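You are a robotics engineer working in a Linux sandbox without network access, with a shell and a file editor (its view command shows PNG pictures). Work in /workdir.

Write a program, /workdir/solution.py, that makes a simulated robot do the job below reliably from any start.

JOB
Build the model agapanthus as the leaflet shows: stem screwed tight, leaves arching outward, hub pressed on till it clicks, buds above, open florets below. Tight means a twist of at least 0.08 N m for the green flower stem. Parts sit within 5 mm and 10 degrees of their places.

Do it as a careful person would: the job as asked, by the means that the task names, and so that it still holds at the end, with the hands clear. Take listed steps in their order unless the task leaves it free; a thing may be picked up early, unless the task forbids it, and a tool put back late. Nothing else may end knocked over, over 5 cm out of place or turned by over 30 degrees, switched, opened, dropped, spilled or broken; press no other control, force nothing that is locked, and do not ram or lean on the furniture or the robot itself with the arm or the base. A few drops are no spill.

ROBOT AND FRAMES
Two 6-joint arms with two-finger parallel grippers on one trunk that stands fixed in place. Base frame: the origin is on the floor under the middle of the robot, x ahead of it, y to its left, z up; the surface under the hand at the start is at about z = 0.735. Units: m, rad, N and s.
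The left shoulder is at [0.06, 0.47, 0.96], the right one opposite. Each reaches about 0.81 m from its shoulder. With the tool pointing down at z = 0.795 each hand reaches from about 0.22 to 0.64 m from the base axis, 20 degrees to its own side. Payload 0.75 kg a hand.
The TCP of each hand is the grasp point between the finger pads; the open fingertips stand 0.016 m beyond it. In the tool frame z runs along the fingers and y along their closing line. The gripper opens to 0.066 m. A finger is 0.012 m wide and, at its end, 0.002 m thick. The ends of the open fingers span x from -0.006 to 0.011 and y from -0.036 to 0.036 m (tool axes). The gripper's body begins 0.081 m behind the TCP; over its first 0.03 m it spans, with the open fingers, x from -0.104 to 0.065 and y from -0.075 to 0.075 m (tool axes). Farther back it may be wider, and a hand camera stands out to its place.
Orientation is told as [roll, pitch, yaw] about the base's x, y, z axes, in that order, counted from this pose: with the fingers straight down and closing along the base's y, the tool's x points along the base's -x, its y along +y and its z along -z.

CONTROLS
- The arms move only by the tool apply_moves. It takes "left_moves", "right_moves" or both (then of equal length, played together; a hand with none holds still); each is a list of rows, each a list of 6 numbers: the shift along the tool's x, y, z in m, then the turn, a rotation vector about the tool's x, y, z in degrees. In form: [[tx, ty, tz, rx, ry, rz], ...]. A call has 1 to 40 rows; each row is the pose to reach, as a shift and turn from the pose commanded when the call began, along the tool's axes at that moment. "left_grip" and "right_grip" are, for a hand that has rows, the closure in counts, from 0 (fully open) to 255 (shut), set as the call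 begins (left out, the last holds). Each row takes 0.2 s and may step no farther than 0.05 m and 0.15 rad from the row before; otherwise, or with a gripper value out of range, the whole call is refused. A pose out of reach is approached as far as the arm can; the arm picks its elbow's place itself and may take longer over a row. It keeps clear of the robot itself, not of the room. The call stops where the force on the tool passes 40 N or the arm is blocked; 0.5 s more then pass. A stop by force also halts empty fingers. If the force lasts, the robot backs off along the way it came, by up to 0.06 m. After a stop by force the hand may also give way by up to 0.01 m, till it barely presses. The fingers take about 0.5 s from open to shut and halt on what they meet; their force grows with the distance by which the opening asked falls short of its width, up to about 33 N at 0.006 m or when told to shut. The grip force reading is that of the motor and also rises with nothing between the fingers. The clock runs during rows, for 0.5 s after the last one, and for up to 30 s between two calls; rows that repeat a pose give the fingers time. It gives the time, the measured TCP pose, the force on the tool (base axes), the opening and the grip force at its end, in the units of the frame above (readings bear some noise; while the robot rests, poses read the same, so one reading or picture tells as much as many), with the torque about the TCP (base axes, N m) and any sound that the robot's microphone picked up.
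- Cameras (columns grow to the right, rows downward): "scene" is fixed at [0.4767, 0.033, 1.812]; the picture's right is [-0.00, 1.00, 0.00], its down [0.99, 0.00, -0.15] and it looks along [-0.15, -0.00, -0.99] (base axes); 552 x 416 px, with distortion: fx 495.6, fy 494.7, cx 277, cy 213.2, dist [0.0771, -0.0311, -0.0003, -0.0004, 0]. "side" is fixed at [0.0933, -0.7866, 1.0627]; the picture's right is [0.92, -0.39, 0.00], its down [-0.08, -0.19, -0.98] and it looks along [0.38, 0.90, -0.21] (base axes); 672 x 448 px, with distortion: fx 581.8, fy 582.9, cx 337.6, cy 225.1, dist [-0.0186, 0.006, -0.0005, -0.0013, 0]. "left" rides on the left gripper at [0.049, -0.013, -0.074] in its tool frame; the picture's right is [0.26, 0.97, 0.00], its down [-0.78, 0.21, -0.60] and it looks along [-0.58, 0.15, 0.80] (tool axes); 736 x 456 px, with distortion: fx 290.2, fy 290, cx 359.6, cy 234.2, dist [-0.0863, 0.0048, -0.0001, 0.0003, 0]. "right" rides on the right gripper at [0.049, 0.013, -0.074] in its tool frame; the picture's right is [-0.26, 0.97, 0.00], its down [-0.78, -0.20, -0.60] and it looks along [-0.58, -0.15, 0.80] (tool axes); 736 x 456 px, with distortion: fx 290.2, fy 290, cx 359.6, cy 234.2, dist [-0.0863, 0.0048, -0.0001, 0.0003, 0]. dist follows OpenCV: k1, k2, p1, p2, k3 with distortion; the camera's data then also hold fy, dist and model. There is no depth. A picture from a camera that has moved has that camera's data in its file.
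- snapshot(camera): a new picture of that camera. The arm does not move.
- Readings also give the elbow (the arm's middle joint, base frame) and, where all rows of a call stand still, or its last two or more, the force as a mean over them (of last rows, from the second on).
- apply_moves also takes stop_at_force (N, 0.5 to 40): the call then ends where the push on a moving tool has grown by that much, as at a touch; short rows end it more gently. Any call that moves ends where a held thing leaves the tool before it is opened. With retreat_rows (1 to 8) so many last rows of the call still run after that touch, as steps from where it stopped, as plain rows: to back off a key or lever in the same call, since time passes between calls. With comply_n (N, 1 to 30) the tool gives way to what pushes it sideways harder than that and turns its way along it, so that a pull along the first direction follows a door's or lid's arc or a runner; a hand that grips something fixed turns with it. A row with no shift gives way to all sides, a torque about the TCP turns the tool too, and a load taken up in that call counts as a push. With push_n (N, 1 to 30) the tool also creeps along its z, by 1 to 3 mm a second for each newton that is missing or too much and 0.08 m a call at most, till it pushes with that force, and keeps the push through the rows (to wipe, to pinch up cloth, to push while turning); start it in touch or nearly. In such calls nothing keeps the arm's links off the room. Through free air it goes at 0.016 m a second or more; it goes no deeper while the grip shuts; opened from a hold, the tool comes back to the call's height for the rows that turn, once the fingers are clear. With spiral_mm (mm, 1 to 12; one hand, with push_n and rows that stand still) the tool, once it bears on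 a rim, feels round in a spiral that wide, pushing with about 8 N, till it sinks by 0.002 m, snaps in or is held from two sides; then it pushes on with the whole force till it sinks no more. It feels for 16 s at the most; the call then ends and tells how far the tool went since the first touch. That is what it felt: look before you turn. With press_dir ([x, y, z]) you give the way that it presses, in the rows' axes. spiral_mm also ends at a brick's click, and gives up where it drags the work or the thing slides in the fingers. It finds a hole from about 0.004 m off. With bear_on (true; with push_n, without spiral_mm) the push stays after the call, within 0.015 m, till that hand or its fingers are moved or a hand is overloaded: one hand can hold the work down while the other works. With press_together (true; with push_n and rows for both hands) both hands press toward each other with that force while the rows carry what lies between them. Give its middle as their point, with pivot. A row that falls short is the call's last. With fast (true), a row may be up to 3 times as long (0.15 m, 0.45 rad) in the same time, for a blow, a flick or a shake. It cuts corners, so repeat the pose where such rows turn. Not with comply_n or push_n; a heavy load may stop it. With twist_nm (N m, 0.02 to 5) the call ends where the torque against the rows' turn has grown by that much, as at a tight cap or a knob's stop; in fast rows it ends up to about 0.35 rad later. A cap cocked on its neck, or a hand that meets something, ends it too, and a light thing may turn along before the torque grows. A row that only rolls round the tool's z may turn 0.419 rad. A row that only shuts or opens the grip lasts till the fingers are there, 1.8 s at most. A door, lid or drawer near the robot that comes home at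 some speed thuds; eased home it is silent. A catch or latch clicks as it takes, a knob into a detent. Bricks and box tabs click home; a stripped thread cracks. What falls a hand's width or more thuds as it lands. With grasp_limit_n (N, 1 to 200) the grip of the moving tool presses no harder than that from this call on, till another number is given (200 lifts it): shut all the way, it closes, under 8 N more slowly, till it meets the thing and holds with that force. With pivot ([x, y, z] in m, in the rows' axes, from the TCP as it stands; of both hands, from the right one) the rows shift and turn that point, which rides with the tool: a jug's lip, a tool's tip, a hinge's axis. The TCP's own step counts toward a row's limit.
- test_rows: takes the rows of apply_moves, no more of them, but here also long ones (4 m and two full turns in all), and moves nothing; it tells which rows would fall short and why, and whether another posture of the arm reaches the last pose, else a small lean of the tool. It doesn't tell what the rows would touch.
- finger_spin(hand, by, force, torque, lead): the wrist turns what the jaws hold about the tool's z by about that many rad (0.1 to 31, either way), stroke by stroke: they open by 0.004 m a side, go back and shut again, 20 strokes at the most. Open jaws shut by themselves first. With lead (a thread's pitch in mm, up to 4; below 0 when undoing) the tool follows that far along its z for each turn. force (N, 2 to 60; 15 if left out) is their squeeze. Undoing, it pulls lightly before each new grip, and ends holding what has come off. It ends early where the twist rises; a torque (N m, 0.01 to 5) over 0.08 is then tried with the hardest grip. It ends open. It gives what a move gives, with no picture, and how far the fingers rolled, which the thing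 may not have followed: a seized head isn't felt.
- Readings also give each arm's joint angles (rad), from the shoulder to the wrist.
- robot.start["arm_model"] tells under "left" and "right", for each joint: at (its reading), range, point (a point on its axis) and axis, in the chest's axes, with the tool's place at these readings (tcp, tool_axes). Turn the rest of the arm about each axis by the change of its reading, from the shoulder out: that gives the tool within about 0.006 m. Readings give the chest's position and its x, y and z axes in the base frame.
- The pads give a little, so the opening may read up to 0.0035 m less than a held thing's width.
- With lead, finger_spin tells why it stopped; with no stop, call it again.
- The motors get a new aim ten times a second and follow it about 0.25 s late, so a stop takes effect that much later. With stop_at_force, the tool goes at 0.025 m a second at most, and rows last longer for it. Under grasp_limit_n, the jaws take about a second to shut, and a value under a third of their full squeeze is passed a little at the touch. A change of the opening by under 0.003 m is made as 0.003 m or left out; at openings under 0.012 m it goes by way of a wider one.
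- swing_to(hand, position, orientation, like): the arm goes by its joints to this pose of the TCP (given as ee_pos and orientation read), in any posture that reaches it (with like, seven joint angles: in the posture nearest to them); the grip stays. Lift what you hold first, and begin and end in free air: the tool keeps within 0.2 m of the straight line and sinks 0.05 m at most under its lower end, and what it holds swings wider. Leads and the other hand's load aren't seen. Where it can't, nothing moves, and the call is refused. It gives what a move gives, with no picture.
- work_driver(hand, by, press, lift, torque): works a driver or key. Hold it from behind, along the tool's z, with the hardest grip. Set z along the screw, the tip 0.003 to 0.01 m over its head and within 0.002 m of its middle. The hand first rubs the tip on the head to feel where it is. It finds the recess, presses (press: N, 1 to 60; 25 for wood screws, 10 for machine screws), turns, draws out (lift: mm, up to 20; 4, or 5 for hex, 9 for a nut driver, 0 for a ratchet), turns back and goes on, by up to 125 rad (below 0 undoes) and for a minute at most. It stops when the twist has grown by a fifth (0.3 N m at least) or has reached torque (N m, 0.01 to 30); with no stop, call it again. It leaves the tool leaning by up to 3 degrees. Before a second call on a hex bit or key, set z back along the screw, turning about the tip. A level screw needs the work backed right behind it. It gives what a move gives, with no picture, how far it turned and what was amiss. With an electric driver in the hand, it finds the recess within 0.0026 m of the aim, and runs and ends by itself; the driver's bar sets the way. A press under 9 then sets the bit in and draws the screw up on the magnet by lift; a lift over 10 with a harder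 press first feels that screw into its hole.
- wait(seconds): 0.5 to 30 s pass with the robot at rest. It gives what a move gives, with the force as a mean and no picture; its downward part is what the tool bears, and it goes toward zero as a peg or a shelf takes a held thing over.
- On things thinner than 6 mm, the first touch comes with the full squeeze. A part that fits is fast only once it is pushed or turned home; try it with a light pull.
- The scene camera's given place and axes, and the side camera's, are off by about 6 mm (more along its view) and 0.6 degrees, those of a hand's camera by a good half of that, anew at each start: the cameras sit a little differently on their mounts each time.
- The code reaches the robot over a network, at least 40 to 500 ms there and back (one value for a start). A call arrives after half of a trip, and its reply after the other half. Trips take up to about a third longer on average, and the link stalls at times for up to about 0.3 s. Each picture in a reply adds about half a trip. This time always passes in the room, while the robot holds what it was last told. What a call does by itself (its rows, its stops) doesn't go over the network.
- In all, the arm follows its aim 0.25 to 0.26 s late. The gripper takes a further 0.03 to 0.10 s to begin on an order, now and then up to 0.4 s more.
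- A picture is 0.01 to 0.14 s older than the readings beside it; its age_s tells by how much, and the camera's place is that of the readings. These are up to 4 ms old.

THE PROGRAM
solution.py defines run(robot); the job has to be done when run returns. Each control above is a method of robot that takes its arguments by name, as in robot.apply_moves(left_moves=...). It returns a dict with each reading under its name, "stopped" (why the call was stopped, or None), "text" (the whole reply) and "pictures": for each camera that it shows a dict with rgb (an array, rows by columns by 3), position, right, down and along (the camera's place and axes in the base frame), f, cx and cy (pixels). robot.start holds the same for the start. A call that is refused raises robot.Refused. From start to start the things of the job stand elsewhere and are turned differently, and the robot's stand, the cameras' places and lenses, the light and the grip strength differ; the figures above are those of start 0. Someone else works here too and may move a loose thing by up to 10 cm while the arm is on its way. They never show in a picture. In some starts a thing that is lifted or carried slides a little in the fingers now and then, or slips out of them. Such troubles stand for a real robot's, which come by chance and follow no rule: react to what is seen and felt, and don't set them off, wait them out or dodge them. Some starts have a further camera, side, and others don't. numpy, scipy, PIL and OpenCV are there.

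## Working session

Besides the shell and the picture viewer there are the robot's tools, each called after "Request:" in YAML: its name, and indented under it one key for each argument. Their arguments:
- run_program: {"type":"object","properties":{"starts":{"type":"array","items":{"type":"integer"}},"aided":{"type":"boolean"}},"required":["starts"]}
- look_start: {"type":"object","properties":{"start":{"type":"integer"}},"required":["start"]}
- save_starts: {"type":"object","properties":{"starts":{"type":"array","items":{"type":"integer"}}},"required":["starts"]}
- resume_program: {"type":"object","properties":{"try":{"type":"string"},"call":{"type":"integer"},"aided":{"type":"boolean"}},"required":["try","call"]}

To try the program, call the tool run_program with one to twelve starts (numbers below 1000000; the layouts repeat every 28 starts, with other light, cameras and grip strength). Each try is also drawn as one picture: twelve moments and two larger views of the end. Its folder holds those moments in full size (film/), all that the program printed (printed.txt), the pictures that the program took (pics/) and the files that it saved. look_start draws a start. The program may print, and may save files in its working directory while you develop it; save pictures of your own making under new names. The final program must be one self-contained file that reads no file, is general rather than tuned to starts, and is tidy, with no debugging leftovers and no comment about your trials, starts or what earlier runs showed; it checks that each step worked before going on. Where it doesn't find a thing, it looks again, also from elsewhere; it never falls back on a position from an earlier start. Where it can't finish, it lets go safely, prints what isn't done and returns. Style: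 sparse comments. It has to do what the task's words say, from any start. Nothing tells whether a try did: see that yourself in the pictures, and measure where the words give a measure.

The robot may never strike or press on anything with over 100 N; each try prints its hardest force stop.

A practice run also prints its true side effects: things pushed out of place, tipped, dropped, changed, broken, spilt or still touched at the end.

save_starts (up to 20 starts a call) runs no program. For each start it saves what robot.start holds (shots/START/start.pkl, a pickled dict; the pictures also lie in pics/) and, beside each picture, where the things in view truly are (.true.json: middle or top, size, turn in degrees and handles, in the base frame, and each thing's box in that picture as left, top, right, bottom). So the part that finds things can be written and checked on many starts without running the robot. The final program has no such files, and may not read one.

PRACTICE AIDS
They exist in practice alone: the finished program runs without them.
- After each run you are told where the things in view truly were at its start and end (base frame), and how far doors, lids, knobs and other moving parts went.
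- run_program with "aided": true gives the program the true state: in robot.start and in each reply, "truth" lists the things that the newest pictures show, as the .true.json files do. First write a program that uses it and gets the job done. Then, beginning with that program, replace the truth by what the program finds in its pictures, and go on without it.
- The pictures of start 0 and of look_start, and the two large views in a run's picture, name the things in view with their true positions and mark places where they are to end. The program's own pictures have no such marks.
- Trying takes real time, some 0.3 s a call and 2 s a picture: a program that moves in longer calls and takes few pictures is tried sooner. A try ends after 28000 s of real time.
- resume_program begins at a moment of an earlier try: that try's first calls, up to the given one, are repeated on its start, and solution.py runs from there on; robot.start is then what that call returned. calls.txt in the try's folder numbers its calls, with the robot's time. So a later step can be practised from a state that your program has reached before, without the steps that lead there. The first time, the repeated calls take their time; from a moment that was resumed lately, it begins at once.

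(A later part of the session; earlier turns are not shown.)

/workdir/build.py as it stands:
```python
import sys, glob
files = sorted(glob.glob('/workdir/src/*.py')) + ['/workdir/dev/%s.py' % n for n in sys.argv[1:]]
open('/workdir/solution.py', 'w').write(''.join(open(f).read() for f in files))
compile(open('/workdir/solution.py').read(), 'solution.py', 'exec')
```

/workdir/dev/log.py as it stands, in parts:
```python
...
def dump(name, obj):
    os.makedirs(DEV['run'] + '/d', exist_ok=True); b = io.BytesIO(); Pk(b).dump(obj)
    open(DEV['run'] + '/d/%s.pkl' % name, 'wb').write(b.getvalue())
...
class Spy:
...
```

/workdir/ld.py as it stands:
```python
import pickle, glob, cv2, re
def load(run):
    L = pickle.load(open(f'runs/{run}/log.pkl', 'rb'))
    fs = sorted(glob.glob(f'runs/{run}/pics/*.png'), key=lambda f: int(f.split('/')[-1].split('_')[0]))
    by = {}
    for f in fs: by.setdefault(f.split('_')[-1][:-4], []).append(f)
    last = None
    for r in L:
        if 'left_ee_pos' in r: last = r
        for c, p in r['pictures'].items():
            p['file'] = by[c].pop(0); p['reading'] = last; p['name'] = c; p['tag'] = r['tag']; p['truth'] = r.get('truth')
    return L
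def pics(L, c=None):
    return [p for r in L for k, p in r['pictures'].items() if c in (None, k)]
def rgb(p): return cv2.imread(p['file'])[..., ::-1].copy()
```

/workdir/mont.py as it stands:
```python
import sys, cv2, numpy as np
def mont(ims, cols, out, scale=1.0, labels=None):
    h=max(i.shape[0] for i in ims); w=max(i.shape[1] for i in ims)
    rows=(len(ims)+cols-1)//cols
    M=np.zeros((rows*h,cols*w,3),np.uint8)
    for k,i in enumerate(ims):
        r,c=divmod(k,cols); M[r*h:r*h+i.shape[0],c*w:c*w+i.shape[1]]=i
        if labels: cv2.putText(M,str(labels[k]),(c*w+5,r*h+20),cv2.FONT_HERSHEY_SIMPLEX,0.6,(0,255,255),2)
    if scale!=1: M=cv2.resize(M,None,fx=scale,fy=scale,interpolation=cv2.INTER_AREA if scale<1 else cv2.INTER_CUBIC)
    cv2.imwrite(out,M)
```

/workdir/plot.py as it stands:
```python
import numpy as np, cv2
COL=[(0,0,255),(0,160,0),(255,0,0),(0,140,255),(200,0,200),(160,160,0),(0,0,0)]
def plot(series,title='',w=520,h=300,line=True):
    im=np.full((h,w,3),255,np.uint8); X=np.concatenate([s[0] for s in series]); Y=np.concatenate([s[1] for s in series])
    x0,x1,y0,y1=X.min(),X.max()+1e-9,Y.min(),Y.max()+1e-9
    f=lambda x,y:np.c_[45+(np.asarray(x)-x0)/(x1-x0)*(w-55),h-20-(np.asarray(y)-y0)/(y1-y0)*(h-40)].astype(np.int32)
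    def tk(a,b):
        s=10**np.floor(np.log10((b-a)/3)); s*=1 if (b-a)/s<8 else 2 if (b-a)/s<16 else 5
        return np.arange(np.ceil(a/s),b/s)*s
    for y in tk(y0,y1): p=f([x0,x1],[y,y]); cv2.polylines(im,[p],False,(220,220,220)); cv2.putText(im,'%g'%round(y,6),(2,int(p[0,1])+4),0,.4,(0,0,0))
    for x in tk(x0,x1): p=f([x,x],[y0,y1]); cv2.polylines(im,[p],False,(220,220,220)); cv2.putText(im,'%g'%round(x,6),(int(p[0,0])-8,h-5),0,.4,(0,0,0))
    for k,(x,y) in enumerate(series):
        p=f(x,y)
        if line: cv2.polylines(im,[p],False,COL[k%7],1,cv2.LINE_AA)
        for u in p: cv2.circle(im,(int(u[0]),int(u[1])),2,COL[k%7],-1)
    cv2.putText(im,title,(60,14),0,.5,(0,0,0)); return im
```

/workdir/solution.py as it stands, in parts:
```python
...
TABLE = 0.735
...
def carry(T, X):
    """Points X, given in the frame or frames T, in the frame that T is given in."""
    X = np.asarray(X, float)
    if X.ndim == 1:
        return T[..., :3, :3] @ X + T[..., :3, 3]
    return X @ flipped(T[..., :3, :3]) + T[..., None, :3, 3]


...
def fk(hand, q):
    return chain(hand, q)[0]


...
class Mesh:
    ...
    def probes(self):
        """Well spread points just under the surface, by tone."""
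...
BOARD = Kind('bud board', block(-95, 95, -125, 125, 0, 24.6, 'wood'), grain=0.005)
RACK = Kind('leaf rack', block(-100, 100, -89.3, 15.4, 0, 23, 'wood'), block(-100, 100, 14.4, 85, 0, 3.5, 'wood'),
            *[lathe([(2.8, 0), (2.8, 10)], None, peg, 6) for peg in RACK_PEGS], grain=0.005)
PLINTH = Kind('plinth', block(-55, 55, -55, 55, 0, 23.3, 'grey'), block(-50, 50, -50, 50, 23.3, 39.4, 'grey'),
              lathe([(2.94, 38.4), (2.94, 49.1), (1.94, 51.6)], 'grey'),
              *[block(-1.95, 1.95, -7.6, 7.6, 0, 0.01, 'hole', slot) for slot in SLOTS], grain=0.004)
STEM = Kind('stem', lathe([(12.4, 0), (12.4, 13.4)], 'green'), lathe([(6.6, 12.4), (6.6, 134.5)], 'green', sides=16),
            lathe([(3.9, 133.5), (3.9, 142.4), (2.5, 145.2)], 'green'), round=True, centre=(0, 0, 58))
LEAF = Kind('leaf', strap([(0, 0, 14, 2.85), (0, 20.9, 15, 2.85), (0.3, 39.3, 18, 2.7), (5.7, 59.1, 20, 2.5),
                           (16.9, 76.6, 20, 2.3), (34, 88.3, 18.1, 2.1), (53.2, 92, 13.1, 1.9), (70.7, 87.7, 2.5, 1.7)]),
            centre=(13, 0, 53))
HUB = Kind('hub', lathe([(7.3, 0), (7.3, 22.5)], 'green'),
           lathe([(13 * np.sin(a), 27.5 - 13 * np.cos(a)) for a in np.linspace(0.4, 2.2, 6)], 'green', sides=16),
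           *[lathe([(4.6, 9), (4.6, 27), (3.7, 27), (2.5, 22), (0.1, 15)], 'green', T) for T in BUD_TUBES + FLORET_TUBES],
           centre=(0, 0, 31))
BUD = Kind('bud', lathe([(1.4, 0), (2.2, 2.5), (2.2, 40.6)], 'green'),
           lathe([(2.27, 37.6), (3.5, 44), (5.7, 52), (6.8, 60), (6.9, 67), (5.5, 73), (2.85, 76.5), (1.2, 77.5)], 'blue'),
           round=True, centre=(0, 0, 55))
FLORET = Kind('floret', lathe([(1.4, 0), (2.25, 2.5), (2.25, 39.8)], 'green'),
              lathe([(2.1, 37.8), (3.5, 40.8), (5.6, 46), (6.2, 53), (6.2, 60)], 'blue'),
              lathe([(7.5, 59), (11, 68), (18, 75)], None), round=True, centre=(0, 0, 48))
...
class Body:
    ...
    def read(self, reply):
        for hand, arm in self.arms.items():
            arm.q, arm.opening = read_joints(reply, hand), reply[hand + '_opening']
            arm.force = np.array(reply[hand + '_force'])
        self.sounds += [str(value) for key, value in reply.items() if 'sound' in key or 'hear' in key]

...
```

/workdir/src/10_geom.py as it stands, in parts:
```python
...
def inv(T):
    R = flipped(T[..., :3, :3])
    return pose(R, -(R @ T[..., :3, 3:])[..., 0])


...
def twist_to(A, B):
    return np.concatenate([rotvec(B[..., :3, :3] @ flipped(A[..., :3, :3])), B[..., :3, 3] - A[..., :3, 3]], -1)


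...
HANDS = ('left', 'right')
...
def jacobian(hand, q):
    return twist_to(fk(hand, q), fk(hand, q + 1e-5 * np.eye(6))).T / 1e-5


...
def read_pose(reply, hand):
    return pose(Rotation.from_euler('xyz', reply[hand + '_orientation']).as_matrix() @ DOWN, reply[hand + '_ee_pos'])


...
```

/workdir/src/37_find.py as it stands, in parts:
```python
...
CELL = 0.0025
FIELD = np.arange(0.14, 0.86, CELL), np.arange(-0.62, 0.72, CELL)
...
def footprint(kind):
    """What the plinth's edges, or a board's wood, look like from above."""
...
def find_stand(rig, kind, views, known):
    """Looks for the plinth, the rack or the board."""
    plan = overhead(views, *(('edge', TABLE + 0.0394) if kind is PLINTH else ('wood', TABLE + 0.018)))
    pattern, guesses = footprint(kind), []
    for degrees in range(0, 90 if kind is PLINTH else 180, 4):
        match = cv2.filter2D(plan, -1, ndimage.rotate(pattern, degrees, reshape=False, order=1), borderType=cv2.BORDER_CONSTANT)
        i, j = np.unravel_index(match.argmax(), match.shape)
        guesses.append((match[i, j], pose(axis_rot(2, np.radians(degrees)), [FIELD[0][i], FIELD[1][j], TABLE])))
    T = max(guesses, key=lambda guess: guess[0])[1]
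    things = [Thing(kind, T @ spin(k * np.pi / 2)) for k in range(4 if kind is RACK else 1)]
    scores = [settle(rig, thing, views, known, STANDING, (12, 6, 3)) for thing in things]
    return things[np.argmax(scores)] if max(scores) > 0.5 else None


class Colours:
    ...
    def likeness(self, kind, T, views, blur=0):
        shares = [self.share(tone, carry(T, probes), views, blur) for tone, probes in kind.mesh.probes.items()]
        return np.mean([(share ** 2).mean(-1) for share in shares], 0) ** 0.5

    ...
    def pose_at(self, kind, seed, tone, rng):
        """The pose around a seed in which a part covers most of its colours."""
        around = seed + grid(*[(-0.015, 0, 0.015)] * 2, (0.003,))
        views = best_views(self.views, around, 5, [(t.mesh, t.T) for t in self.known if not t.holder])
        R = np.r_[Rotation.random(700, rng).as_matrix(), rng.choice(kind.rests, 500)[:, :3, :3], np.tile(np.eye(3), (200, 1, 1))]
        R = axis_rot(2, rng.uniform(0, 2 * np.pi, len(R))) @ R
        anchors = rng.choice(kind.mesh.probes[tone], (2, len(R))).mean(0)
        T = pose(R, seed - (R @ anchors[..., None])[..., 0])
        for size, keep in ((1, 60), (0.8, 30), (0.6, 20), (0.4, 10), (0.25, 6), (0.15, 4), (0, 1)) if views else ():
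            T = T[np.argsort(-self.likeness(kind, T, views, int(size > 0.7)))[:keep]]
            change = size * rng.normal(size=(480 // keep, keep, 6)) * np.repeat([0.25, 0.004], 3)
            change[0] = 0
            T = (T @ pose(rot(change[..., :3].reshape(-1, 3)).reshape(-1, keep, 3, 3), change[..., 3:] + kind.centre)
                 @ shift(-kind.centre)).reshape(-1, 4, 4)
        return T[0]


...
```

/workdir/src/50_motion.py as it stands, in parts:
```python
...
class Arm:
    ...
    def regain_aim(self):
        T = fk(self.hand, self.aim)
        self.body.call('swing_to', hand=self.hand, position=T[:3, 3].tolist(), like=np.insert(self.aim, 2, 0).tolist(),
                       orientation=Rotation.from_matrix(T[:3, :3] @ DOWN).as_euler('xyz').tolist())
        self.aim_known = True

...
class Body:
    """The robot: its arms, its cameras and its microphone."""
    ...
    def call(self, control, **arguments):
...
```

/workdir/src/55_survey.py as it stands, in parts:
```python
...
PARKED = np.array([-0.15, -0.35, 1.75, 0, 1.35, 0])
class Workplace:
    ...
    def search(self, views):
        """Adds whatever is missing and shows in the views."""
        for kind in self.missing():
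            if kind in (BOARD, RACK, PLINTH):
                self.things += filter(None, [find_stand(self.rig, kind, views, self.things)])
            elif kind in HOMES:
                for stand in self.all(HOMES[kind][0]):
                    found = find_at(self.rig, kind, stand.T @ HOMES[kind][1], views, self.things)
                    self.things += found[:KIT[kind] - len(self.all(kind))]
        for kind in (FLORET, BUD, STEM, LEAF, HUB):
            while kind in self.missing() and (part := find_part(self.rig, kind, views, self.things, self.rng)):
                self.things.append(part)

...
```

```bash
cd /workdir; cat > ed.py <<'E'
def sub(path, *pairs):
    s = open(path).read()
    for a, b in zip(pairs[::2], pairs[1::2]):
        assert s.count(a) == 1, (s.count(a), a)
        s = s.replace(a, b)
    open(path, 'w').write(s)
def between(path, a, b, new):
    s = open(path).read(); assert s.count(a) == 1, (s.count(a), a)
    i = s.index(a); j = s.index(b, i + 1) if b else len(s)
    open(path, 'w').write(s[:i] + new + s[j:])
E
python - <<'E'
from ed import *
sub('src/37_find.py',"""    pattern, guesses = footprint(kind), []
""","""    for stand in known:
        if stand.kind in (BOARD, RACK) and kind is not PLINTH:
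            cells = (carry(stand.T, 1.05 * stand.mesh.skin)[:, :2] - [FIELD[0][0], FIELD[1][0]]) / CELL
            cv2.fillConvexPoly(plan, cv2.convexHull(cells[:, ::-1].astype(np.int32)), 0)
    pattern, guesses = footprint(kind), []
""","""            T = T[np.argsort(-self.likeness(kind, T, views, int(size > 0.7)))[:keep]]
""","""            sunk = np.maximum(TABLE - 0.004 - carry(T, kind.mesh.probes['green'])[..., 2].min(1), 0)
            T = T[np.argsort(15 * sunk - self.likeness(kind, T, views, int(size > 0.7)))[:keep]]
""")
sub('src/55_survey.py',"(FLORET, BUD, STEM, LEAF, HUB)","(FLORET, BUD, HUB, STEM, LEAF)")
E
python build.py log p2; python - <<'E'
exec(open('/workdir/solution.py').read())
print(fk('left',PARKED))
E
```

```text
[[-0.9139 -0.1494  0.3774  0.3813]
 [-0.1381  0.9888  0.057   0.5186]
 [-0.3817  0.     -0.9243  1.1285]
 [ 0.      0.      0.      1.    ]]
```

Request:
run_program:
  starts: [0]
  aided: true

```text
start 0: the program ran to its end; ended at 343 s after 247 calls; force stops 0; side effects: none; picture: runs/008_start0/film.png
truly, at the start (base frame, m): stone plinth middle [0.5, 0.041, 0.761], turned -113.0 degrees; strap leaf middle [0.375, -0.302, 0.786], turned -90.0 degrees; strap leaf middle [0.425, -0.302, 0.786], turned -90.0 degrees; strap leaf middle [0.475, -0.302, 0.786], turned -90.0 degrees; strap leaf middle [0.525, -0.302, 0.786], turned -90.0 degrees; purple bud middle [0.388, 0.398, 0.778], turned -88.0 degrees; purple bud middle [0.389, 0.333, 0.778], turned -88.0 degrees; purple bud middle [0.391, 0.268, 0.778], turned -88.0 degrees; purple bud middle [0.393, 0.203, 0.778], turned -88.0 degrees; purple bud middle [0.458, 0.4, 0.778], turned -88.0 degrees; purple bud middle [0.459, 0.335, 0.778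], turned -88.0 degrees; open blue floret middle [0.321, 0.105, 0.745], turned 54.0 degrees; open blue floret middle [0.264, 0.162, 0.739], turned 114.0 degrees; open blue floret middle [0.414, 0.444, 0.745], turned 82.0 degrees; open blue floret middle [0.569, 0.178, 0.745], turned -66.0 degrees; open blue floret middle [0.573, 0.242, 0.745], turned 173.0 degrees
truly, at the end (base frame, m): stone plinth middle [0.5, 0.041, 0.761], turned -113.0 degrees; strap leaf middle [0.375, -0.302, 0.786], turned -90.0 degrees; strap leaf middle [0.425, -0.302, 0.786], turned -90.0 degrees; strap leaf middle [0.475, -0.302, 0.786], turned -90.0 degrees; strap leaf middle [0.525, -0.302, 0.786], turned -90.0 degrees; purple bud middle [0.388, 0.398, 0.778], turned -88.0 degrees; purple bud middle [0.389, 0.333, 0.778], turned -88.0 degrees; purple bud middle [0.391, 0.268, 0.778], turned -88.0 degrees; purple bud middle [0.393, 0.203, 0.778], turned -88.0 degrees; purple bud middle [0.458, 0.4, 0.778], turned -88.0 degrees; purple bud middle [0.459, 0.335, 0.778], turned -88.0 degrees; open blue floret middle [0.321, 0.105, 0.745], turned 54.0 degrees; open blue floret middle [0.264, 0.162, 0.739], turned 114.0 degrees; open blue floret middle [0.414, 0.444, 0.745], turned 82.0 degrees; open blue floret middle [0.569, 0.178, 0.745], turned -66.0 degrees; open blue floret middle [0.573, 0.242, 0.745], turned 173.0 degrees
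calls 57 missing ['floret'] 106.22213411331177 14.961215574
[[0.97 0.85 0.86 0.67 0.53 0.47]
 [1.31 0.86 0.73 0.91 0.8  0.63]
 [2.18 2.24 1.79 2.09 1.92 1.7 ]]
```

```bash
cd /workdir; cut -c1-190 runs/008_start0/trace.txt
```

```text
[3 t5 w3 c0] travel left [  1.  -1. -10.  -2.  -1.  -2.]
[6 t10 w7 c0] travel right [-1.  0. -8.  2.  3. -3.]
[7 t14 w9 c0] travel left [ -2.   4. -10.  -3.   5.   6.]
[9 t19 w13 c0] travel left [ 1. -5.  1. -1. -3.  5.]
[11 t23 w16 c0] travel left [ 1. -4.  4. -0. -0.  4.]
[13 t26 w19 c1] travel left [ 1. -2. -3. -2.  2.  1.]
[15 t32 w23 c1] travel left [-1.  8. -4.  1. -0. -4.]
[18 t44 w31 c1] travel left [-1. -6. -2. -2. -2.  0.]
[20 t47 w33 c1] travel left [-2. -4.  5.  0. -2.  3.]
[22 t49 w36 c1] travel left [-1. -3. -5. -3. -0.  3.]
[25 t52 w39 c1] travel left [ 1. -2.  6. -0. -2.  1.]
[27 t55 w42 c1] travel left [-1. -3.  4. -1. -2. -2.]
[29 t58 w44 c1] travel left [ 1. -2. -7. -1. -3.  4.]
[31 t65 w49 c1] travel left [-4. -8. -5.  3.  1. -5.]
[32 t68 w51 c1] travel right [-2. -3. -4. -1.  2.  1.]
[34 t75 w56 c1] travel right [  5.  -7.  -8. -18.  -2.  18.]
[36 t78 w58 c1] travel right [  0. -11.   2.  -6.  -1.   1.]
[38 t82 w62 c1] travel right [-2.  3. -6.  4. -2. -6.]
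[40 t86 w65 c1] travel right [-1. -7.  6. -1. -2. -0.]
[42 t91 w69 c1] travel right [-2. -6.  1. -0. -3. -3.]
[44 t96 w72 c1] travel right [-1.  4. -6. -4.  1.  4.]
[46 t101 w76 c1] travel right [ 0.  2. -7. -0.  1. -3.]
[49 t104 w80 c1] travel right [ 3.  1.  2. -5. -3.  3.]
[51 t107 w83 c1] travel right [ 2. -1.  1. -3.  4.  1.]
[53 t110 w85 c1] travel right [-2.  0.  2. -1. -1. -3.]
[55 t115 w90 c1] travel right [ 4. -4. -6. -3.  1.  4.]
[55 t115 w94 c7] landmarks [238 296 221 294 318 301 336 294 148   2   8 326 242 235 395 332 368 407 373 103 106  72]
[57 t115 w99 c7] search
[57 t115 w99 c8] settle bud board [462.7 300.8 735. ] z[ 0. -0.  1.] yaw 1 0.81
[57 t115 w100 c8] settle leaf rack [ 452.2 -269.1  735. ] z[0. 0. 1.] yaw -0 0.82
[57 t115 w100 c8] settle leaf rack [ 447.4 -286.   735. ] z[-0.  0.  1.] yaw 89 0.35
[57 t115 w100 c9] settle leaf rack [ 452.1 -275.3  735. ] z[-0.  0.  1.] yaw 180 0.5
[57 t115 w100 c9] settle leaf rack [ 441.5 -286.   735. ] z[-0. -0.  1.] yaw -90 0.45
[57 t115 w100 c9] settle plinth [502.2  39.2 735. ] z[-0. -0.  1.] yaw 67 0.92
[57 t115 w101 c9] settle stem [ 507.1 -210.9  738.9] z[0. 0. 1.] yaw -0 0.76
[57 t115 w101 c9] settle leaf [ 376.8 -269.3  738.8] z[0. 0. 1.] yaw -90 0.73
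[57 t115 w101 c9] settle leaf [ 427.  -269.3  738.8] z[-0.    0.01  1.  ] yaw -90 0.67
[57 t115 w101 c9] settle leaf [ 477.3 -269.3  739. ] z[-0.    0.01  1.  ] yaw -90 0.67
[57 t115 w101 c9] settle leaf [ 527.3 -269.4  739. ] z[-0.    0.01  1.  ] yaw -90 0.65
[57 t115 w101 c10] settle bud [395.6 201.7 738.8] z[-0. -0.  1.] yaw 1 0.78
[57 t115 w101 c10] settle bud [393.7 266.9 738.9] z[-0.   -0.01  1.  ] yaw 1 0.78
[57 t115 w101 c10] settle bud [392.1 332.  738.9] z[-0.   -0.01  1.  ] yaw 1 0.75
[57 t115 w101 c10] settle bud [390.4 397.3 738.8] z[ 0.   -0.01  1.  ] yaw 1 0.77
[57 t115 w101 c10] settle bud [462.3 333.5 738.8] z[-0. -0.  1.] yaw 1 0.72
[57 t115 w101 c10] settle bud [460.6 398.8 738.9] z[-0.   -0.01  1.  ] yaw 1 0.68
[57 t115 w101 c10] settle floret [567.2 212.7 743.5] z[0.3  0.94 0.14] yaw -177 0.54
[57 t115 w102 c10] settle floret [604.7 193.1 735.2] z[-0.86 -0.45  0.23] yaw -65 0.73
[57 t115 w102 c11] settle floret [565.9 209.8 737.5] z[0.31 0.93 0.21] yaw -17 0.58
[57 t115 w102 c11] settle floret [566.7 210.9 744.7] z[0.3  0.95 0.1 ] yaw -129 0.54
[57 t115 w102 c11] settle floret [566.9 212.2 741.5] z[0.31 0.94 0.16] yaw 160 0.57
[57 t115 w102 c11] settle floret [294.6 124.7 736.5] z[ 0.79 -0.58  0.22] yaw -92 0.8
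[57 t115 w103 c11] settle floret [566.6 211.4 741.7] z[0.31 0.94 0.15] yaw -14 0.55
[57 t115 w103 c12] settle floret [566.8 211.3 742.7] z[0.31 0.94 0.13] yaw 167 0.53
[57 t115 w103 c12] settle floret [566.4 211.1 738.4] z[0.31 0.93 0.22] yaw 16 0.59
[57 t115 w103 c12] settle floret [565.7 209.  738.3] z[0.31 0.93 0.2 ] yaw 177 0.6
[57 t115 w103 c12] settle floret [233.5 149.4 726.8] z[0.9  0.3  0.33] yaw -3 0.79
[57 t115 w104 c12] settle floret [565.8 209.  742.9] z[0.32 0.94 0.1 ] yaw 177 0.55
[57 t115 w104 c13] settle floret [566.2 209.8 740.4] z[0.31 0.94 0.16] yaw -9 0.56
[57 t115 w104 c13] settle floret [568.2 215.  740. ] z[0.3  0.93 0.22] yaw -177 0.54
[57 t115 w104 c13] settle floret [566.7 212.1 738.4] z[0.3  0.92 0.23] yaw 116 0.58
[57 t115 w104 c13] settle floret [445.2 397.7 786.6] z[ 0.05  0.81 -0.58] yaw -60 0.07
[57 t115 w105 c13] settle hub [ 449.6 -113.2  733.8] z[-0.01 -0.01  1.  ] yaw 86 0.9
[57 t115 w105 c13] searched
[57 t115 w106 c14] settle stem [ 507.2 -212.5  740.5] z[0. 0. 1.] yaw -0 0.91
[57 t115 w106 c14] settle leaf [ 376.7 -270.7  740.2] z[ 0. -0.  1.] yaw -90 0.95
[57 t115 w106 c14] settle leaf [ 427.1 -270.7  740.1] z[-0.    0.01  1.  ] yaw -90 0.93
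[57 t115 w106 c14] settle leaf [ 477.1 -270.5  740.9] z[-0.01  0.01  1.  ] yaw -89 0.94
[57 t115 w106 c14] settle leaf [ 527.3 -270.6  741.4] z[-0.01  0.01  1.  ] yaw -89 0.91
[57 t115 w106 c15] settle bud [395.4 200.6 738.3] z[-0.01  0.    1.  ] yaw 1 0.78
[57 t115 w106 c15] settle bud [393.4 266.5 738.8] z[-0.01 -0.01  1.  ] yaw 1 0.79
[57 t115 w106 c15] settle bud [391.5 331.4 738.4] z[-0.   -0.01  1.  ] yaw 1 0.78
[57 t115 w106 c15] settle bud [389.6 397.3 738.1] z[ 0.   -0.02  1.  ] yaw 1 0.75
[57 t115 w106 c15] settle bud [462.4 333.6 738.4] z[-0.02 -0.01  1.  ] yaw 1 0.74
[57 t115 w106 c15] settle bud [460.2 398.7 738.3] z[-0.01 -0.01  1.  ] yaw 1 0.75
[57 t115 w106 c15] settle floret [604.4 192.7 735.2] z[-0.87 -0.45  0.23] yaw -65 0.71
[57 t115 w106 c15] settle floret [293.6 123.7 736. ] z[ 0.79 -0.58  0.21] yaw -93 0.82
[57 t115 w106 c15] settle floret [232.8 148.5 725.6] z[0.89 0.3  0.35] yaw -2 0.79
[57 t115 w106 c15] settle hub [ 449.2 -115.2  734.8] z[-0.    0.01  1.  ] yaw 86 0.92
[57 t115 w106 c15] left [ -0.9   0.9   0.9  -0.3 -12.6 -26.   -1.8  -0.9   0.   -0.9  -0.9  -0.8   5.6  -2.9   0.3   0.2  -0.1  -0.3]
[57 t115 w106 c15] right [   4.1    6.2  -12.   -15.2   -0.4 -119.1   -3.7   -1.2    0.1   -1.1   -1.     1.2    1.    -3.2   -1.1    0.5   -0.1   -0.2]
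[58 t135 w114 c16] travel left [ 1. -6.  5.  4.  0.  2.]
[64 t140 w117 c16] fine left [1.5 0.7 1.3 1.  0.6 0.5] [ 1.1  0.6 -1.2 -0.9 -0.4 -0.2] [-1.  2. -1. -0.  1. -2.] 21
[70 t144 w119 c16] fine left [3.1 3.  1.1 1.1 1.9 1.6] [ 2.   2.9  0.9 -0.7 -1.6 -1.4] [-1.  3. -3. -1.  2. -4.] 21
[76 t150 w122 c16] fine left [0.9 1.2 1.4 3.2 0.7 1.2] [-0.8 -0.8  1.   3.1  0.2 -1. ] [-1.  2. -7.  1.  1. -5.] 22
[82 t154 w125 c16] fine left [3.  1.2 0.8 0.5 0.2 0.2] [-2.8 -1.1 -0.8 -0.4 -0.1  0.1] [-1. -1.  1.  2. -3. -3.] 23
[88 t159 w128 c16] fine left [3.5 3.4 1.5 2.6 1.6 0.3] [ 3.2 -3.2 -0.8  2.4  1.5  0.2] [-2.  2. -9.  2.  1. -3.] 22
[89 t168 w134 c16] travel left [ 1. -3.  3.  0.  2.  2.]
[95 t173 w137 c16] fine left [4.6 4.1 3.  1.2 4.6 4.2] [-4.2 -3.9 -2.5 -1.   4.4  4. ] [-0.  0. -4.  1. -2. -2.] 22
[101 t178 w140 c16] fine left [5.5 3.  1.1 0.6 1.  2.7] [-4.8 -2.9 -1.1  0.6  0.8  2.7] [ 0. -0.  1. -0. -5. -0.] 20
[107 t183 w143 c16] fine left [2.  1.6 0.7 1.3 2.3 1. ] [ 1.7  1.5 -0.4 -0.4 -2.3  0.9] [ 1.  1. -4. -0.  1.  0.] 19
[113 t188 w146 c16] fine left [2.2 1.  2.1 3.1 2.4 1.8] [ 1.9  0.8 -2.  -2.5 -2.  -1.6] [ 1. -0.  4. -1. -6.  3.] 20
[119 t193 w150 c16] fine left [1.5 2.7 3.4 2.  0.2 1. ] [-0.1  2.1  3.   1.9  0.1 -1. ] [ -0.   3. -10.  -1.   3.  -1.] 19
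[120 t199 w154 c17] travel left [ 2. -4. -1.  2.  4. -0.]
[126 t204 w158 c17] fine left [0.3 1.  2.  2.3 3.6 0.4] [ 0.1 -0.6 -1.5 -1.8 -2.9  0.4] [-0.  2. -3.  5.  2. -5.] 20
[132 t209 w161 c17] fine left [2.6 2.2 2.7 1.7 1.9 1.4] [-2.5  2.1  2.6  1.2  1.7  1.4] [ 1. -2. -5.  2.  3.  1.] 18
[138 t214 w165 c17] fine left [0.7 1.5 1.9 2.  0.9 0.5] [-0.5 -1.2 -1.5 -1.6 -0.6  0.4] [ 0. -2.  0.  5.  1. -2.] 18
[144 t219 w169 c17] fine left [2.9 4.2 3.7 4.1 1.9 2. ] [-2.5  3.4  3.2  3.6 -0.3 -1.4] [  1.   3. -14.  10.   2. -10.] 16
[150 t224 w172 c17] fine left [5.5 4.5 4.8 3.4 0.7 0.9] [-3.9 -3.4 -4.  -2.8 -0.5 -0.1] [-0. -0.  3. -2.  0. -2.] 18
[151 t228 w175 c17] travel left [ 6. -4. -3. -2. -1.  3.]
[152 t236 w181 c18] travel right [-0. -5. -6.  1.  6.  0.]
[158 t241 w185 c18] fine right [2.  0.9 1.2 1.3 1.3 3.3] [-1.1  0.   0.9  1.   1.1 -3.3] [ -2.   5. -11.  -0.   6.  -2.] 22
[164 t246 w189 c18] fine right [1.  5.2 3.2 3.1 3.2 3.7] [ 0.5 -5.1 -2.9 -2.8 -3.  -3.4] [-1.  0.  6.  0. -7.  1.] 25
[170 t251 w192 c18] fine right [1.5 1.1 2.2 5.2 4.  1. ] [-0.4 -0.9 -2.1  5.2  4.   0.9] [ 1. -5.  4.  1. -3.  0.] 23
[176 t256 w196 c18] fine right [1.9 1.5 1.  1.3 1.6 1.8] [-1.4 -1.5  0.9  1.3  1.6  1.6] [-1. -2. -4. -0.  2. -2.] 24
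[182 t260 w199 c18] fine right [1.4 2.3 0.5 4.2 2.5 2.4] [ 0.1  2.   0.5 -4.  -2.2 -2.4] [-1. -4.  5. -1. -8.  1.] 26
[184 t272 w206 c18] travel right [ 2. -2. -6.  1.  2. -1.]
[190 t276 w210 c18] fine right [2.4 4.3 2.1 3.6 3.6 2. ] [ 2.2 -4.2  1.   3.1  3.3  1.9] [ -3.  -1. -11.   1.   8.  -0.] 24
[196 t281 w213 c19] fine right [1.7 0.8 1.2 1.3 1.5 1.5] [ 0.2 -0.3 -0.8 -0.9 -1.1 -1.4] [ 3. -2. -1. -1. -4.  2.] 24
[202 t286 w217 c19] fine right [3.  1.7 1.  0.7 1.3 1.9] [-1.7 -1.7 -0.8 -0.3 -1.2  1.9] [ 1.  1.  0.  2. -4. -1.] 22
[208 t291 w220 c19] fine right [2.1 0.4 1.1 1.1 1.8 1.3] [-1.9 -0.2  0.7  0.6  1.6  1.2] [-1.  1. -2.  2. -2. -3.] 22
[214 t296 w224 c19] fine right [2.8 2.3 2.5 1.8 1.3 1.9] [ 2.7 -1.9 -2.1 -1.1 -0.1 -1.8] [-1. -1.  6.  1. -5. -2.] 22
[216 t309 w232 c19] travel right [  1.  14. -11. -12.   6.  10.]
[222 t314 w235 c19] fine right [4.3 3.7 2.2 0.7 3.7 1.7] [ 3.6  2.8  2.   0.4 -3.4 -0.4] [-1. -2.  1.  6. -1. -5.] 19
[228 t319 w239 c19] fine right [0.8 1.  2.8 3.5 1.  0.9] [-0.8  0.4  2.5  2.7  0.1 -0.3] [ 1. -0. -6. -0.  0. -1.] 20
[234 t324 w243 c19] fine right [3.7 2.7 1.  1.1 0.6 0.9] [-2.8 -2.1  0.3 -0.  -0.6 -0.8] [-0. -1.  3. -4. -2.  0.] 20
[240 t329 w246 c19] fine right [1.5 0.2 0.5 0.5 1.2 2. ] [-0.7  0.2  0.4  0.4  1.1  1.6] [ 0. -1. -1. -4. -1.  5.] 21
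[246 t334 w249 c19] fine right [1.3 1.3 1.8 0.6 1.3 2.3] [ 0.7 -0.3  1.   0.5 -1.2 -2. ] [ 3. -1. -1. -4.  1.  5.] 20
[247 t343 w255 c19] travel right [-1. -8.  2.  5. -6. -3.]
```

```bash
cd /workdir; cat > dev/p3.py <<'E'
def run(robot):
    body = Body(Spy(robot)); R = []
    base = {'left': np.array([0.45, 0.45, 1.1, 0.4, 0.9, 0.3]), 'right': np.array([0.2, 0.1, 1.7, -0.5, 0.6, 0.3])}
    for h, a in body.arms.items(): a.aim = base[h].copy(); a.regain_aim()
    def go(tag, *ds):
        args = {}
        for h, a in body.arms.items():
            rows = twist_to(np.eye(4), inv(fk(h, a.aim)) @ fk(h, base[h] + np.array(ds))); a.aim = base[h] + ds[-1]
            args[h + '_moves'] = np.c_[rows[:, 3:], np.degrees(rows[:, :3])].tolist()
        r = body.call('apply_moves', **args)
        R.append((tag, ds[-1], {h: (a.q - base[h], jacobian(h, a.q).T @ np.r_[r[h + '_ft_torque'], r[h + '_force']]) for h, a in body.arms.items()}))
    E = np.eye(6) * 1e-3
    tri = lambda n: list(range(0, n)) + list(range(n, -n, -1)) + list(range(-n, 1))
    for j, s, n in ((2, 2, 13), (4, 2, 10), (1, 3, 13), (5, 3, 7), (0, 1, 8)):
        for k in tri(n): go(j, E[j] * k * s)
    d = E @ [10, 45, 25, 20, 20, 20]
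    for k in range(10): go('rep', d * 0.5, d); go('rep', d * .5, 0 * d)
    pickle.dump(R, open('R.pkl', 'wb'))
E
python build.py log p3
```

```text
(no output)
```

Request:
run_program:
  starts: [0]
  aided: true

```text
start 0: the program ran to its end; ended at 190 s after 231 calls; force stops 0; side effects: none; picture: runs/009_start0/film.png
truly, at the start (base frame, m): stone plinth middle [0.5, 0.041, 0.761], turned -113.0 degrees; strap leaf middle [0.375, -0.302, 0.786], turned -90.0 degrees; strap leaf middle [0.425, -0.302, 0.786], turned -90.0 degrees; strap leaf middle [0.475, -0.302, 0.786], turned -90.0 degrees; strap leaf middle [0.525, -0.302, 0.786], turned -90.0 degrees; purple bud middle [0.388, 0.398, 0.778], turned -88.0 degrees; purple bud middle [0.389, 0.333, 0.778], turned -88.0 degrees; purple bud middle [0.391, 0.268, 0.778], turned -88.0 degrees; purple bud middle [0.393, 0.203, 0.778], turned -88.0 degrees; purple bud middle [0.458, 0.4, 0.778], turned -88.0 degrees; purple bud middle [0.459, 0.335, 0.778], turned -88.0 degrees; open blue floret middle [0.321, 0.105, 0.745], turned 54.0 degrees; open blue floret middle [0.264, 0.162, 0.739], turned 114.0 degrees; open blue floret middle [0.414, 0.444, 0.745], turned 82.0 degrees; open blue floret middle [0.569, 0.178, 0.745], turned -66.0 degrees; open blue floret middle [0.573, 0.242, 0.745], turned 173.0 degrees
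truly, at the end (base frame, m): stone plinth middle [0.5, 0.041, 0.761], turned -113.0 degrees; strap leaf middle [0.375, -0.302, 0.786], turned -90.0 degrees; strap leaf middle [0.425, -0.302, 0.786], turned -90.0 degrees; strap leaf middle [0.475, -0.302, 0.786], turned -90.0 degrees; strap leaf middle [0.525, -0.302, 0.786], turned -90.0 degrees; purple bud middle [0.388, 0.398, 0.778], turned -88.0 degrees; purple bud middle [0.389, 0.333, 0.778], turned -88.0 degrees; purple bud middle [0.391, 0.268, 0.778], turned -88.0 degrees; purple bud middle [0.393, 0.203, 0.778], turned -88.0 degrees; purple bud middle [0.458, 0.4, 0.778], turned -88.0 degrees; purple bud middle [0.459, 0.335, 0.778], turned -88.0 degrees; open blue floret middle [0.321, 0.105, 0.745], turned 54.0 degrees; open blue floret middle [0.264, 0.162, 0.739], turned 114.0 degrees; open blue floret middle [0.414, 0.444, 0.745], turned 82.0 degrees; open blue floret middle [0.569, 0.178, 0.745], turned -66.0 degrees; open blue floret middle [0.573, 0.242, 0.745], turned 173.0 degrees
```

```bash
cd /workdir; cat > t15.py <<'E'
from off import *
from plot import plot
R=pickle.load(open('runs/009_start0/R.pkl','rb')); ims=[]
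for h in HANDS:
  for j in (2,4,1,5,0,'rep'):
    r=[x for x in R if x[0]==j]; q=np.array([x[2][h][0] for x in r])*1e3; c=np.array([x[1] for x in r])*1e3; n=np.arange(len(r))
    if j=='rep': print(h,(q-c)[::2].T.round(1),(q-c)[1::2].T.round(1),sep='\n'); continue
    ims.append(plot([(n,q[:,k]-q[0,k]) for k in range(6)]+[(n,c[:,j])],f'{h} joint {j} (r g b o m c = 0..5)',380,400))
mont(ims,5,'v/a.png')
E
python t15.py
```

```text
left
[[ -1.7  -3.3  -2.9  -3.2  -3.7  -1.2  -2.4  -3.8  -4.    1. ]
 [  9.3   7.9   7.5   5.9   5.9   7.8   2.5  -1.7   3.5   2.4]
 [ -6.   -9.2  -1.9  -3.9  -1.   -4.5   6.1  12.8   1.    4.4]
 [ -4.9  -4.9  -5.7  -5.3  -5.9  -7.9  -7.7  -4.5  -3.1 -11.3]
 [ -0.1   3.6   1.    2.7  -4.3  -0.6  -7.4 -11.    0.1  -8.8]
 [ -1.8  -3.5  -3.5  -1.5  -5.4  -3.7  -1.7  -7.5  -7.8   1.6]]
[[ 1.6  0.6  0.8  1.5  1.2 -0.9  0.   2.7  2.9  2.4]
 [44.7 49.6 45.4 51.  47.5 46.4 40.8 40.3 42.7 45.3]
 [13.7 12.2 17.3  4.3 15.1 15.1 22.4 24.  15.2 18.7]
 [ 3.3  7.2  5.4 -1.8  6.6  3.6  3.8 -0.1 -0.5  1.1]
 [13.   8.9  4.4 14.3  7.6  5.7 -1.2  5.9  1.6  5.7]
 [ 2.5 -2.  -2.7  5.  -0.  -6.6 -4.4  2.   5.2  2.2]]
right
[[-1.8 -5.4 -4.5 -4.6 -4.1 -1.9 -5.5 -2.9  1.1 -1.6]
 [ 5.7  2.7  1.7  9.2  2.6  1.8 -0.  -1.8  4.7  3.3]
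 [-5.7  1.   0.8 -7.9 -1.6 -0.8  1.7 -1.9 -4.  -6.3]
 [-3.  -1.5 -0.   0.2 -2.  -4.7  4.   3.7 -4.8  0.1]
 [ 0.1 -6.4 -2.3 -2.2 -1.8 -2.1 -6.5  1.1 -2.2  2.5]
 [-1.9 -0.6 -3.7 -3.9 -2.1  3.6 -9.1 -6.1  5.1 -0.9]]
[[ -0.7   4.1  -5.   -0.9   1.4   2.    0.9   2.4   1.9   0.4]
 [ 43.1  36.   41.7  44.7  42.   44.4  41.5  43.9  42.7  47.2]
 [ 12.6  23.8  10.4  11.9  10.5   6.5  12.2  -0.   10.2   6.1]
 [  8.2   0.9  18.    9.9   6.7   6.2  10.   13.1   4.1  11.1]
 [  3.9   3.7   2.2   5.7   7.3  11.    8.7  14.1   7.1  10.6]
 [ -3.    3.9 -18.8  -5.1  -1.2  -4.6  -6.8  -5.    0.1  -6.5]]
```

View /workdir/v/a.png

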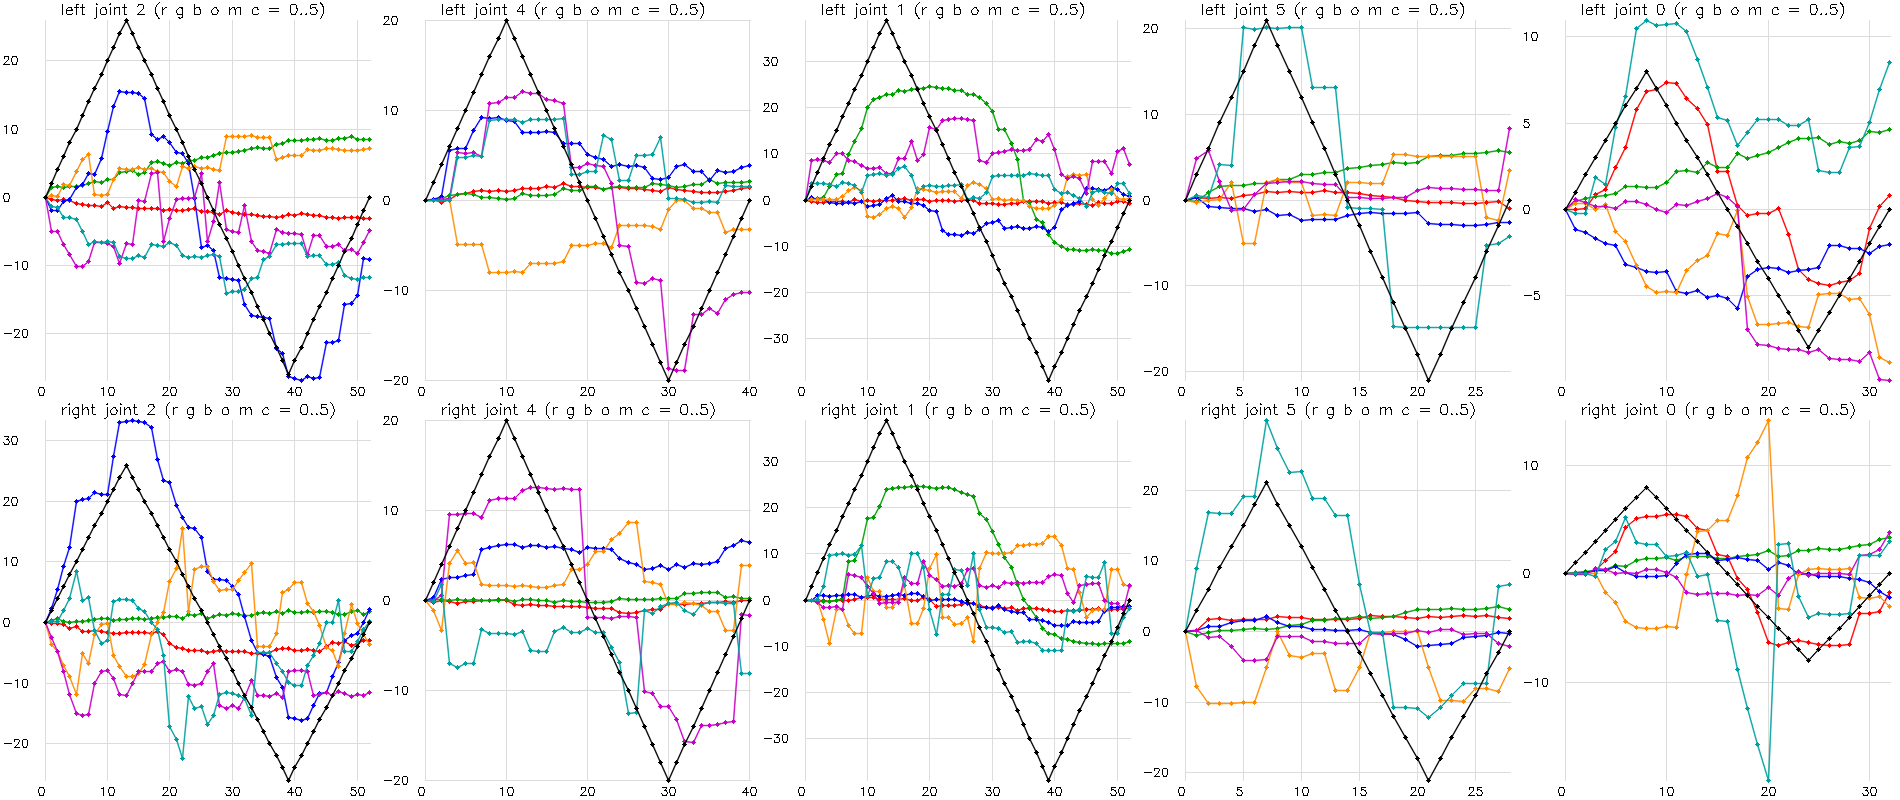

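```bash
cd /workdir; cat >> off.py <<'E'
def calls(run):
    f=open(f'runs/{run}/log.pkl','rb'); L=[]
    while True:
        try: L.append(pickle.load(f))
        except EOFError: return L
E
cat > t15.py <<'E'
from off import *
from plot import plot
R=pickle.load(open('runs/009_start0/R.pkl','rb')); L=calls('009_start0')[2:]; ims=[]
base = {'left': np.array([0.45, 0.45, 1.1, 0.4, 0.9, 0.3]), 'right': np.array([0.2, 0.1, 1.7, -0.5, 0.6, 0.3])}
for h in HANDS:
    raw=np.array([np.delete(r[h+'_joint angles'],2) for r in L]); T=np.array([read_pose(r,h) for r in L])
    print(h,'fk-reading',twist_to(fk(h,raw),T).std(0)*1e3)
    C=fk(h,base[h]+np.array([x[1] for x in R])); e=twist_to(C,T)*1e3
    print('rep sd',e[-20::2].std(0),e[-19::2].std(0))
    n=np.arange(len(e)-20)
    ims+= [plot([(n,e[:-20,k]-e[:-20,k].mean()+20*k) for k in range(3)],h+' rot',1700,260),plot([(n,e[:-20,k]-e[:-20,k].mean()+5*(k-3)) for k in (3,4)],h+' x y',1700,200)]
    if h=='left': print(((raw-base[h])*1e3)[147:165].round(0).astype(int).T)
mont(ims,1,'v/a.png')
E
python t15.py
```

```text
left fk-reading [0.8681 1.1405 0.9907 0.2651 0.2819 0.472 ]
rep sd [0.9901 2.0659 1.8562 0.4923 0.7291 0.6558] [2.0454 3.6247 1.8441 0.839  0.5205 0.9847]
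[[ 0  0  0  0  0  0  0  0  0  0  0  0  0  0  0  0  0  0]
 [ 7  7  7  9  9  9  9  9  9  9 11 11 11 11 11 11 11 11]
 [10 10  8  8  8  8  8  8  7  7  7  7  7  7  8  8  8  8]
 [-2 -2 -2 -2  0 -7 -7  0  0  0  0 -4 -4 -4  0  0  0  0]
 [ 1  6  6  2 -1 -1  1  2  2  2  2  2  2  2  1  1  1  1]
 [-2 -2 -2  2  2 18 18 18 18 18 18 11 11 11 -3 -3 -3 -3]]
right fk-reading [0.7852 1.1433 0.9825 0.1899 0.2821 0.4419]
rep sd [1.4683 1.141  1.4662 0.7414 0.8136 0.7681] [1.8017 1.8174 1.6942 1.0469 0.6877 1.2264]
```

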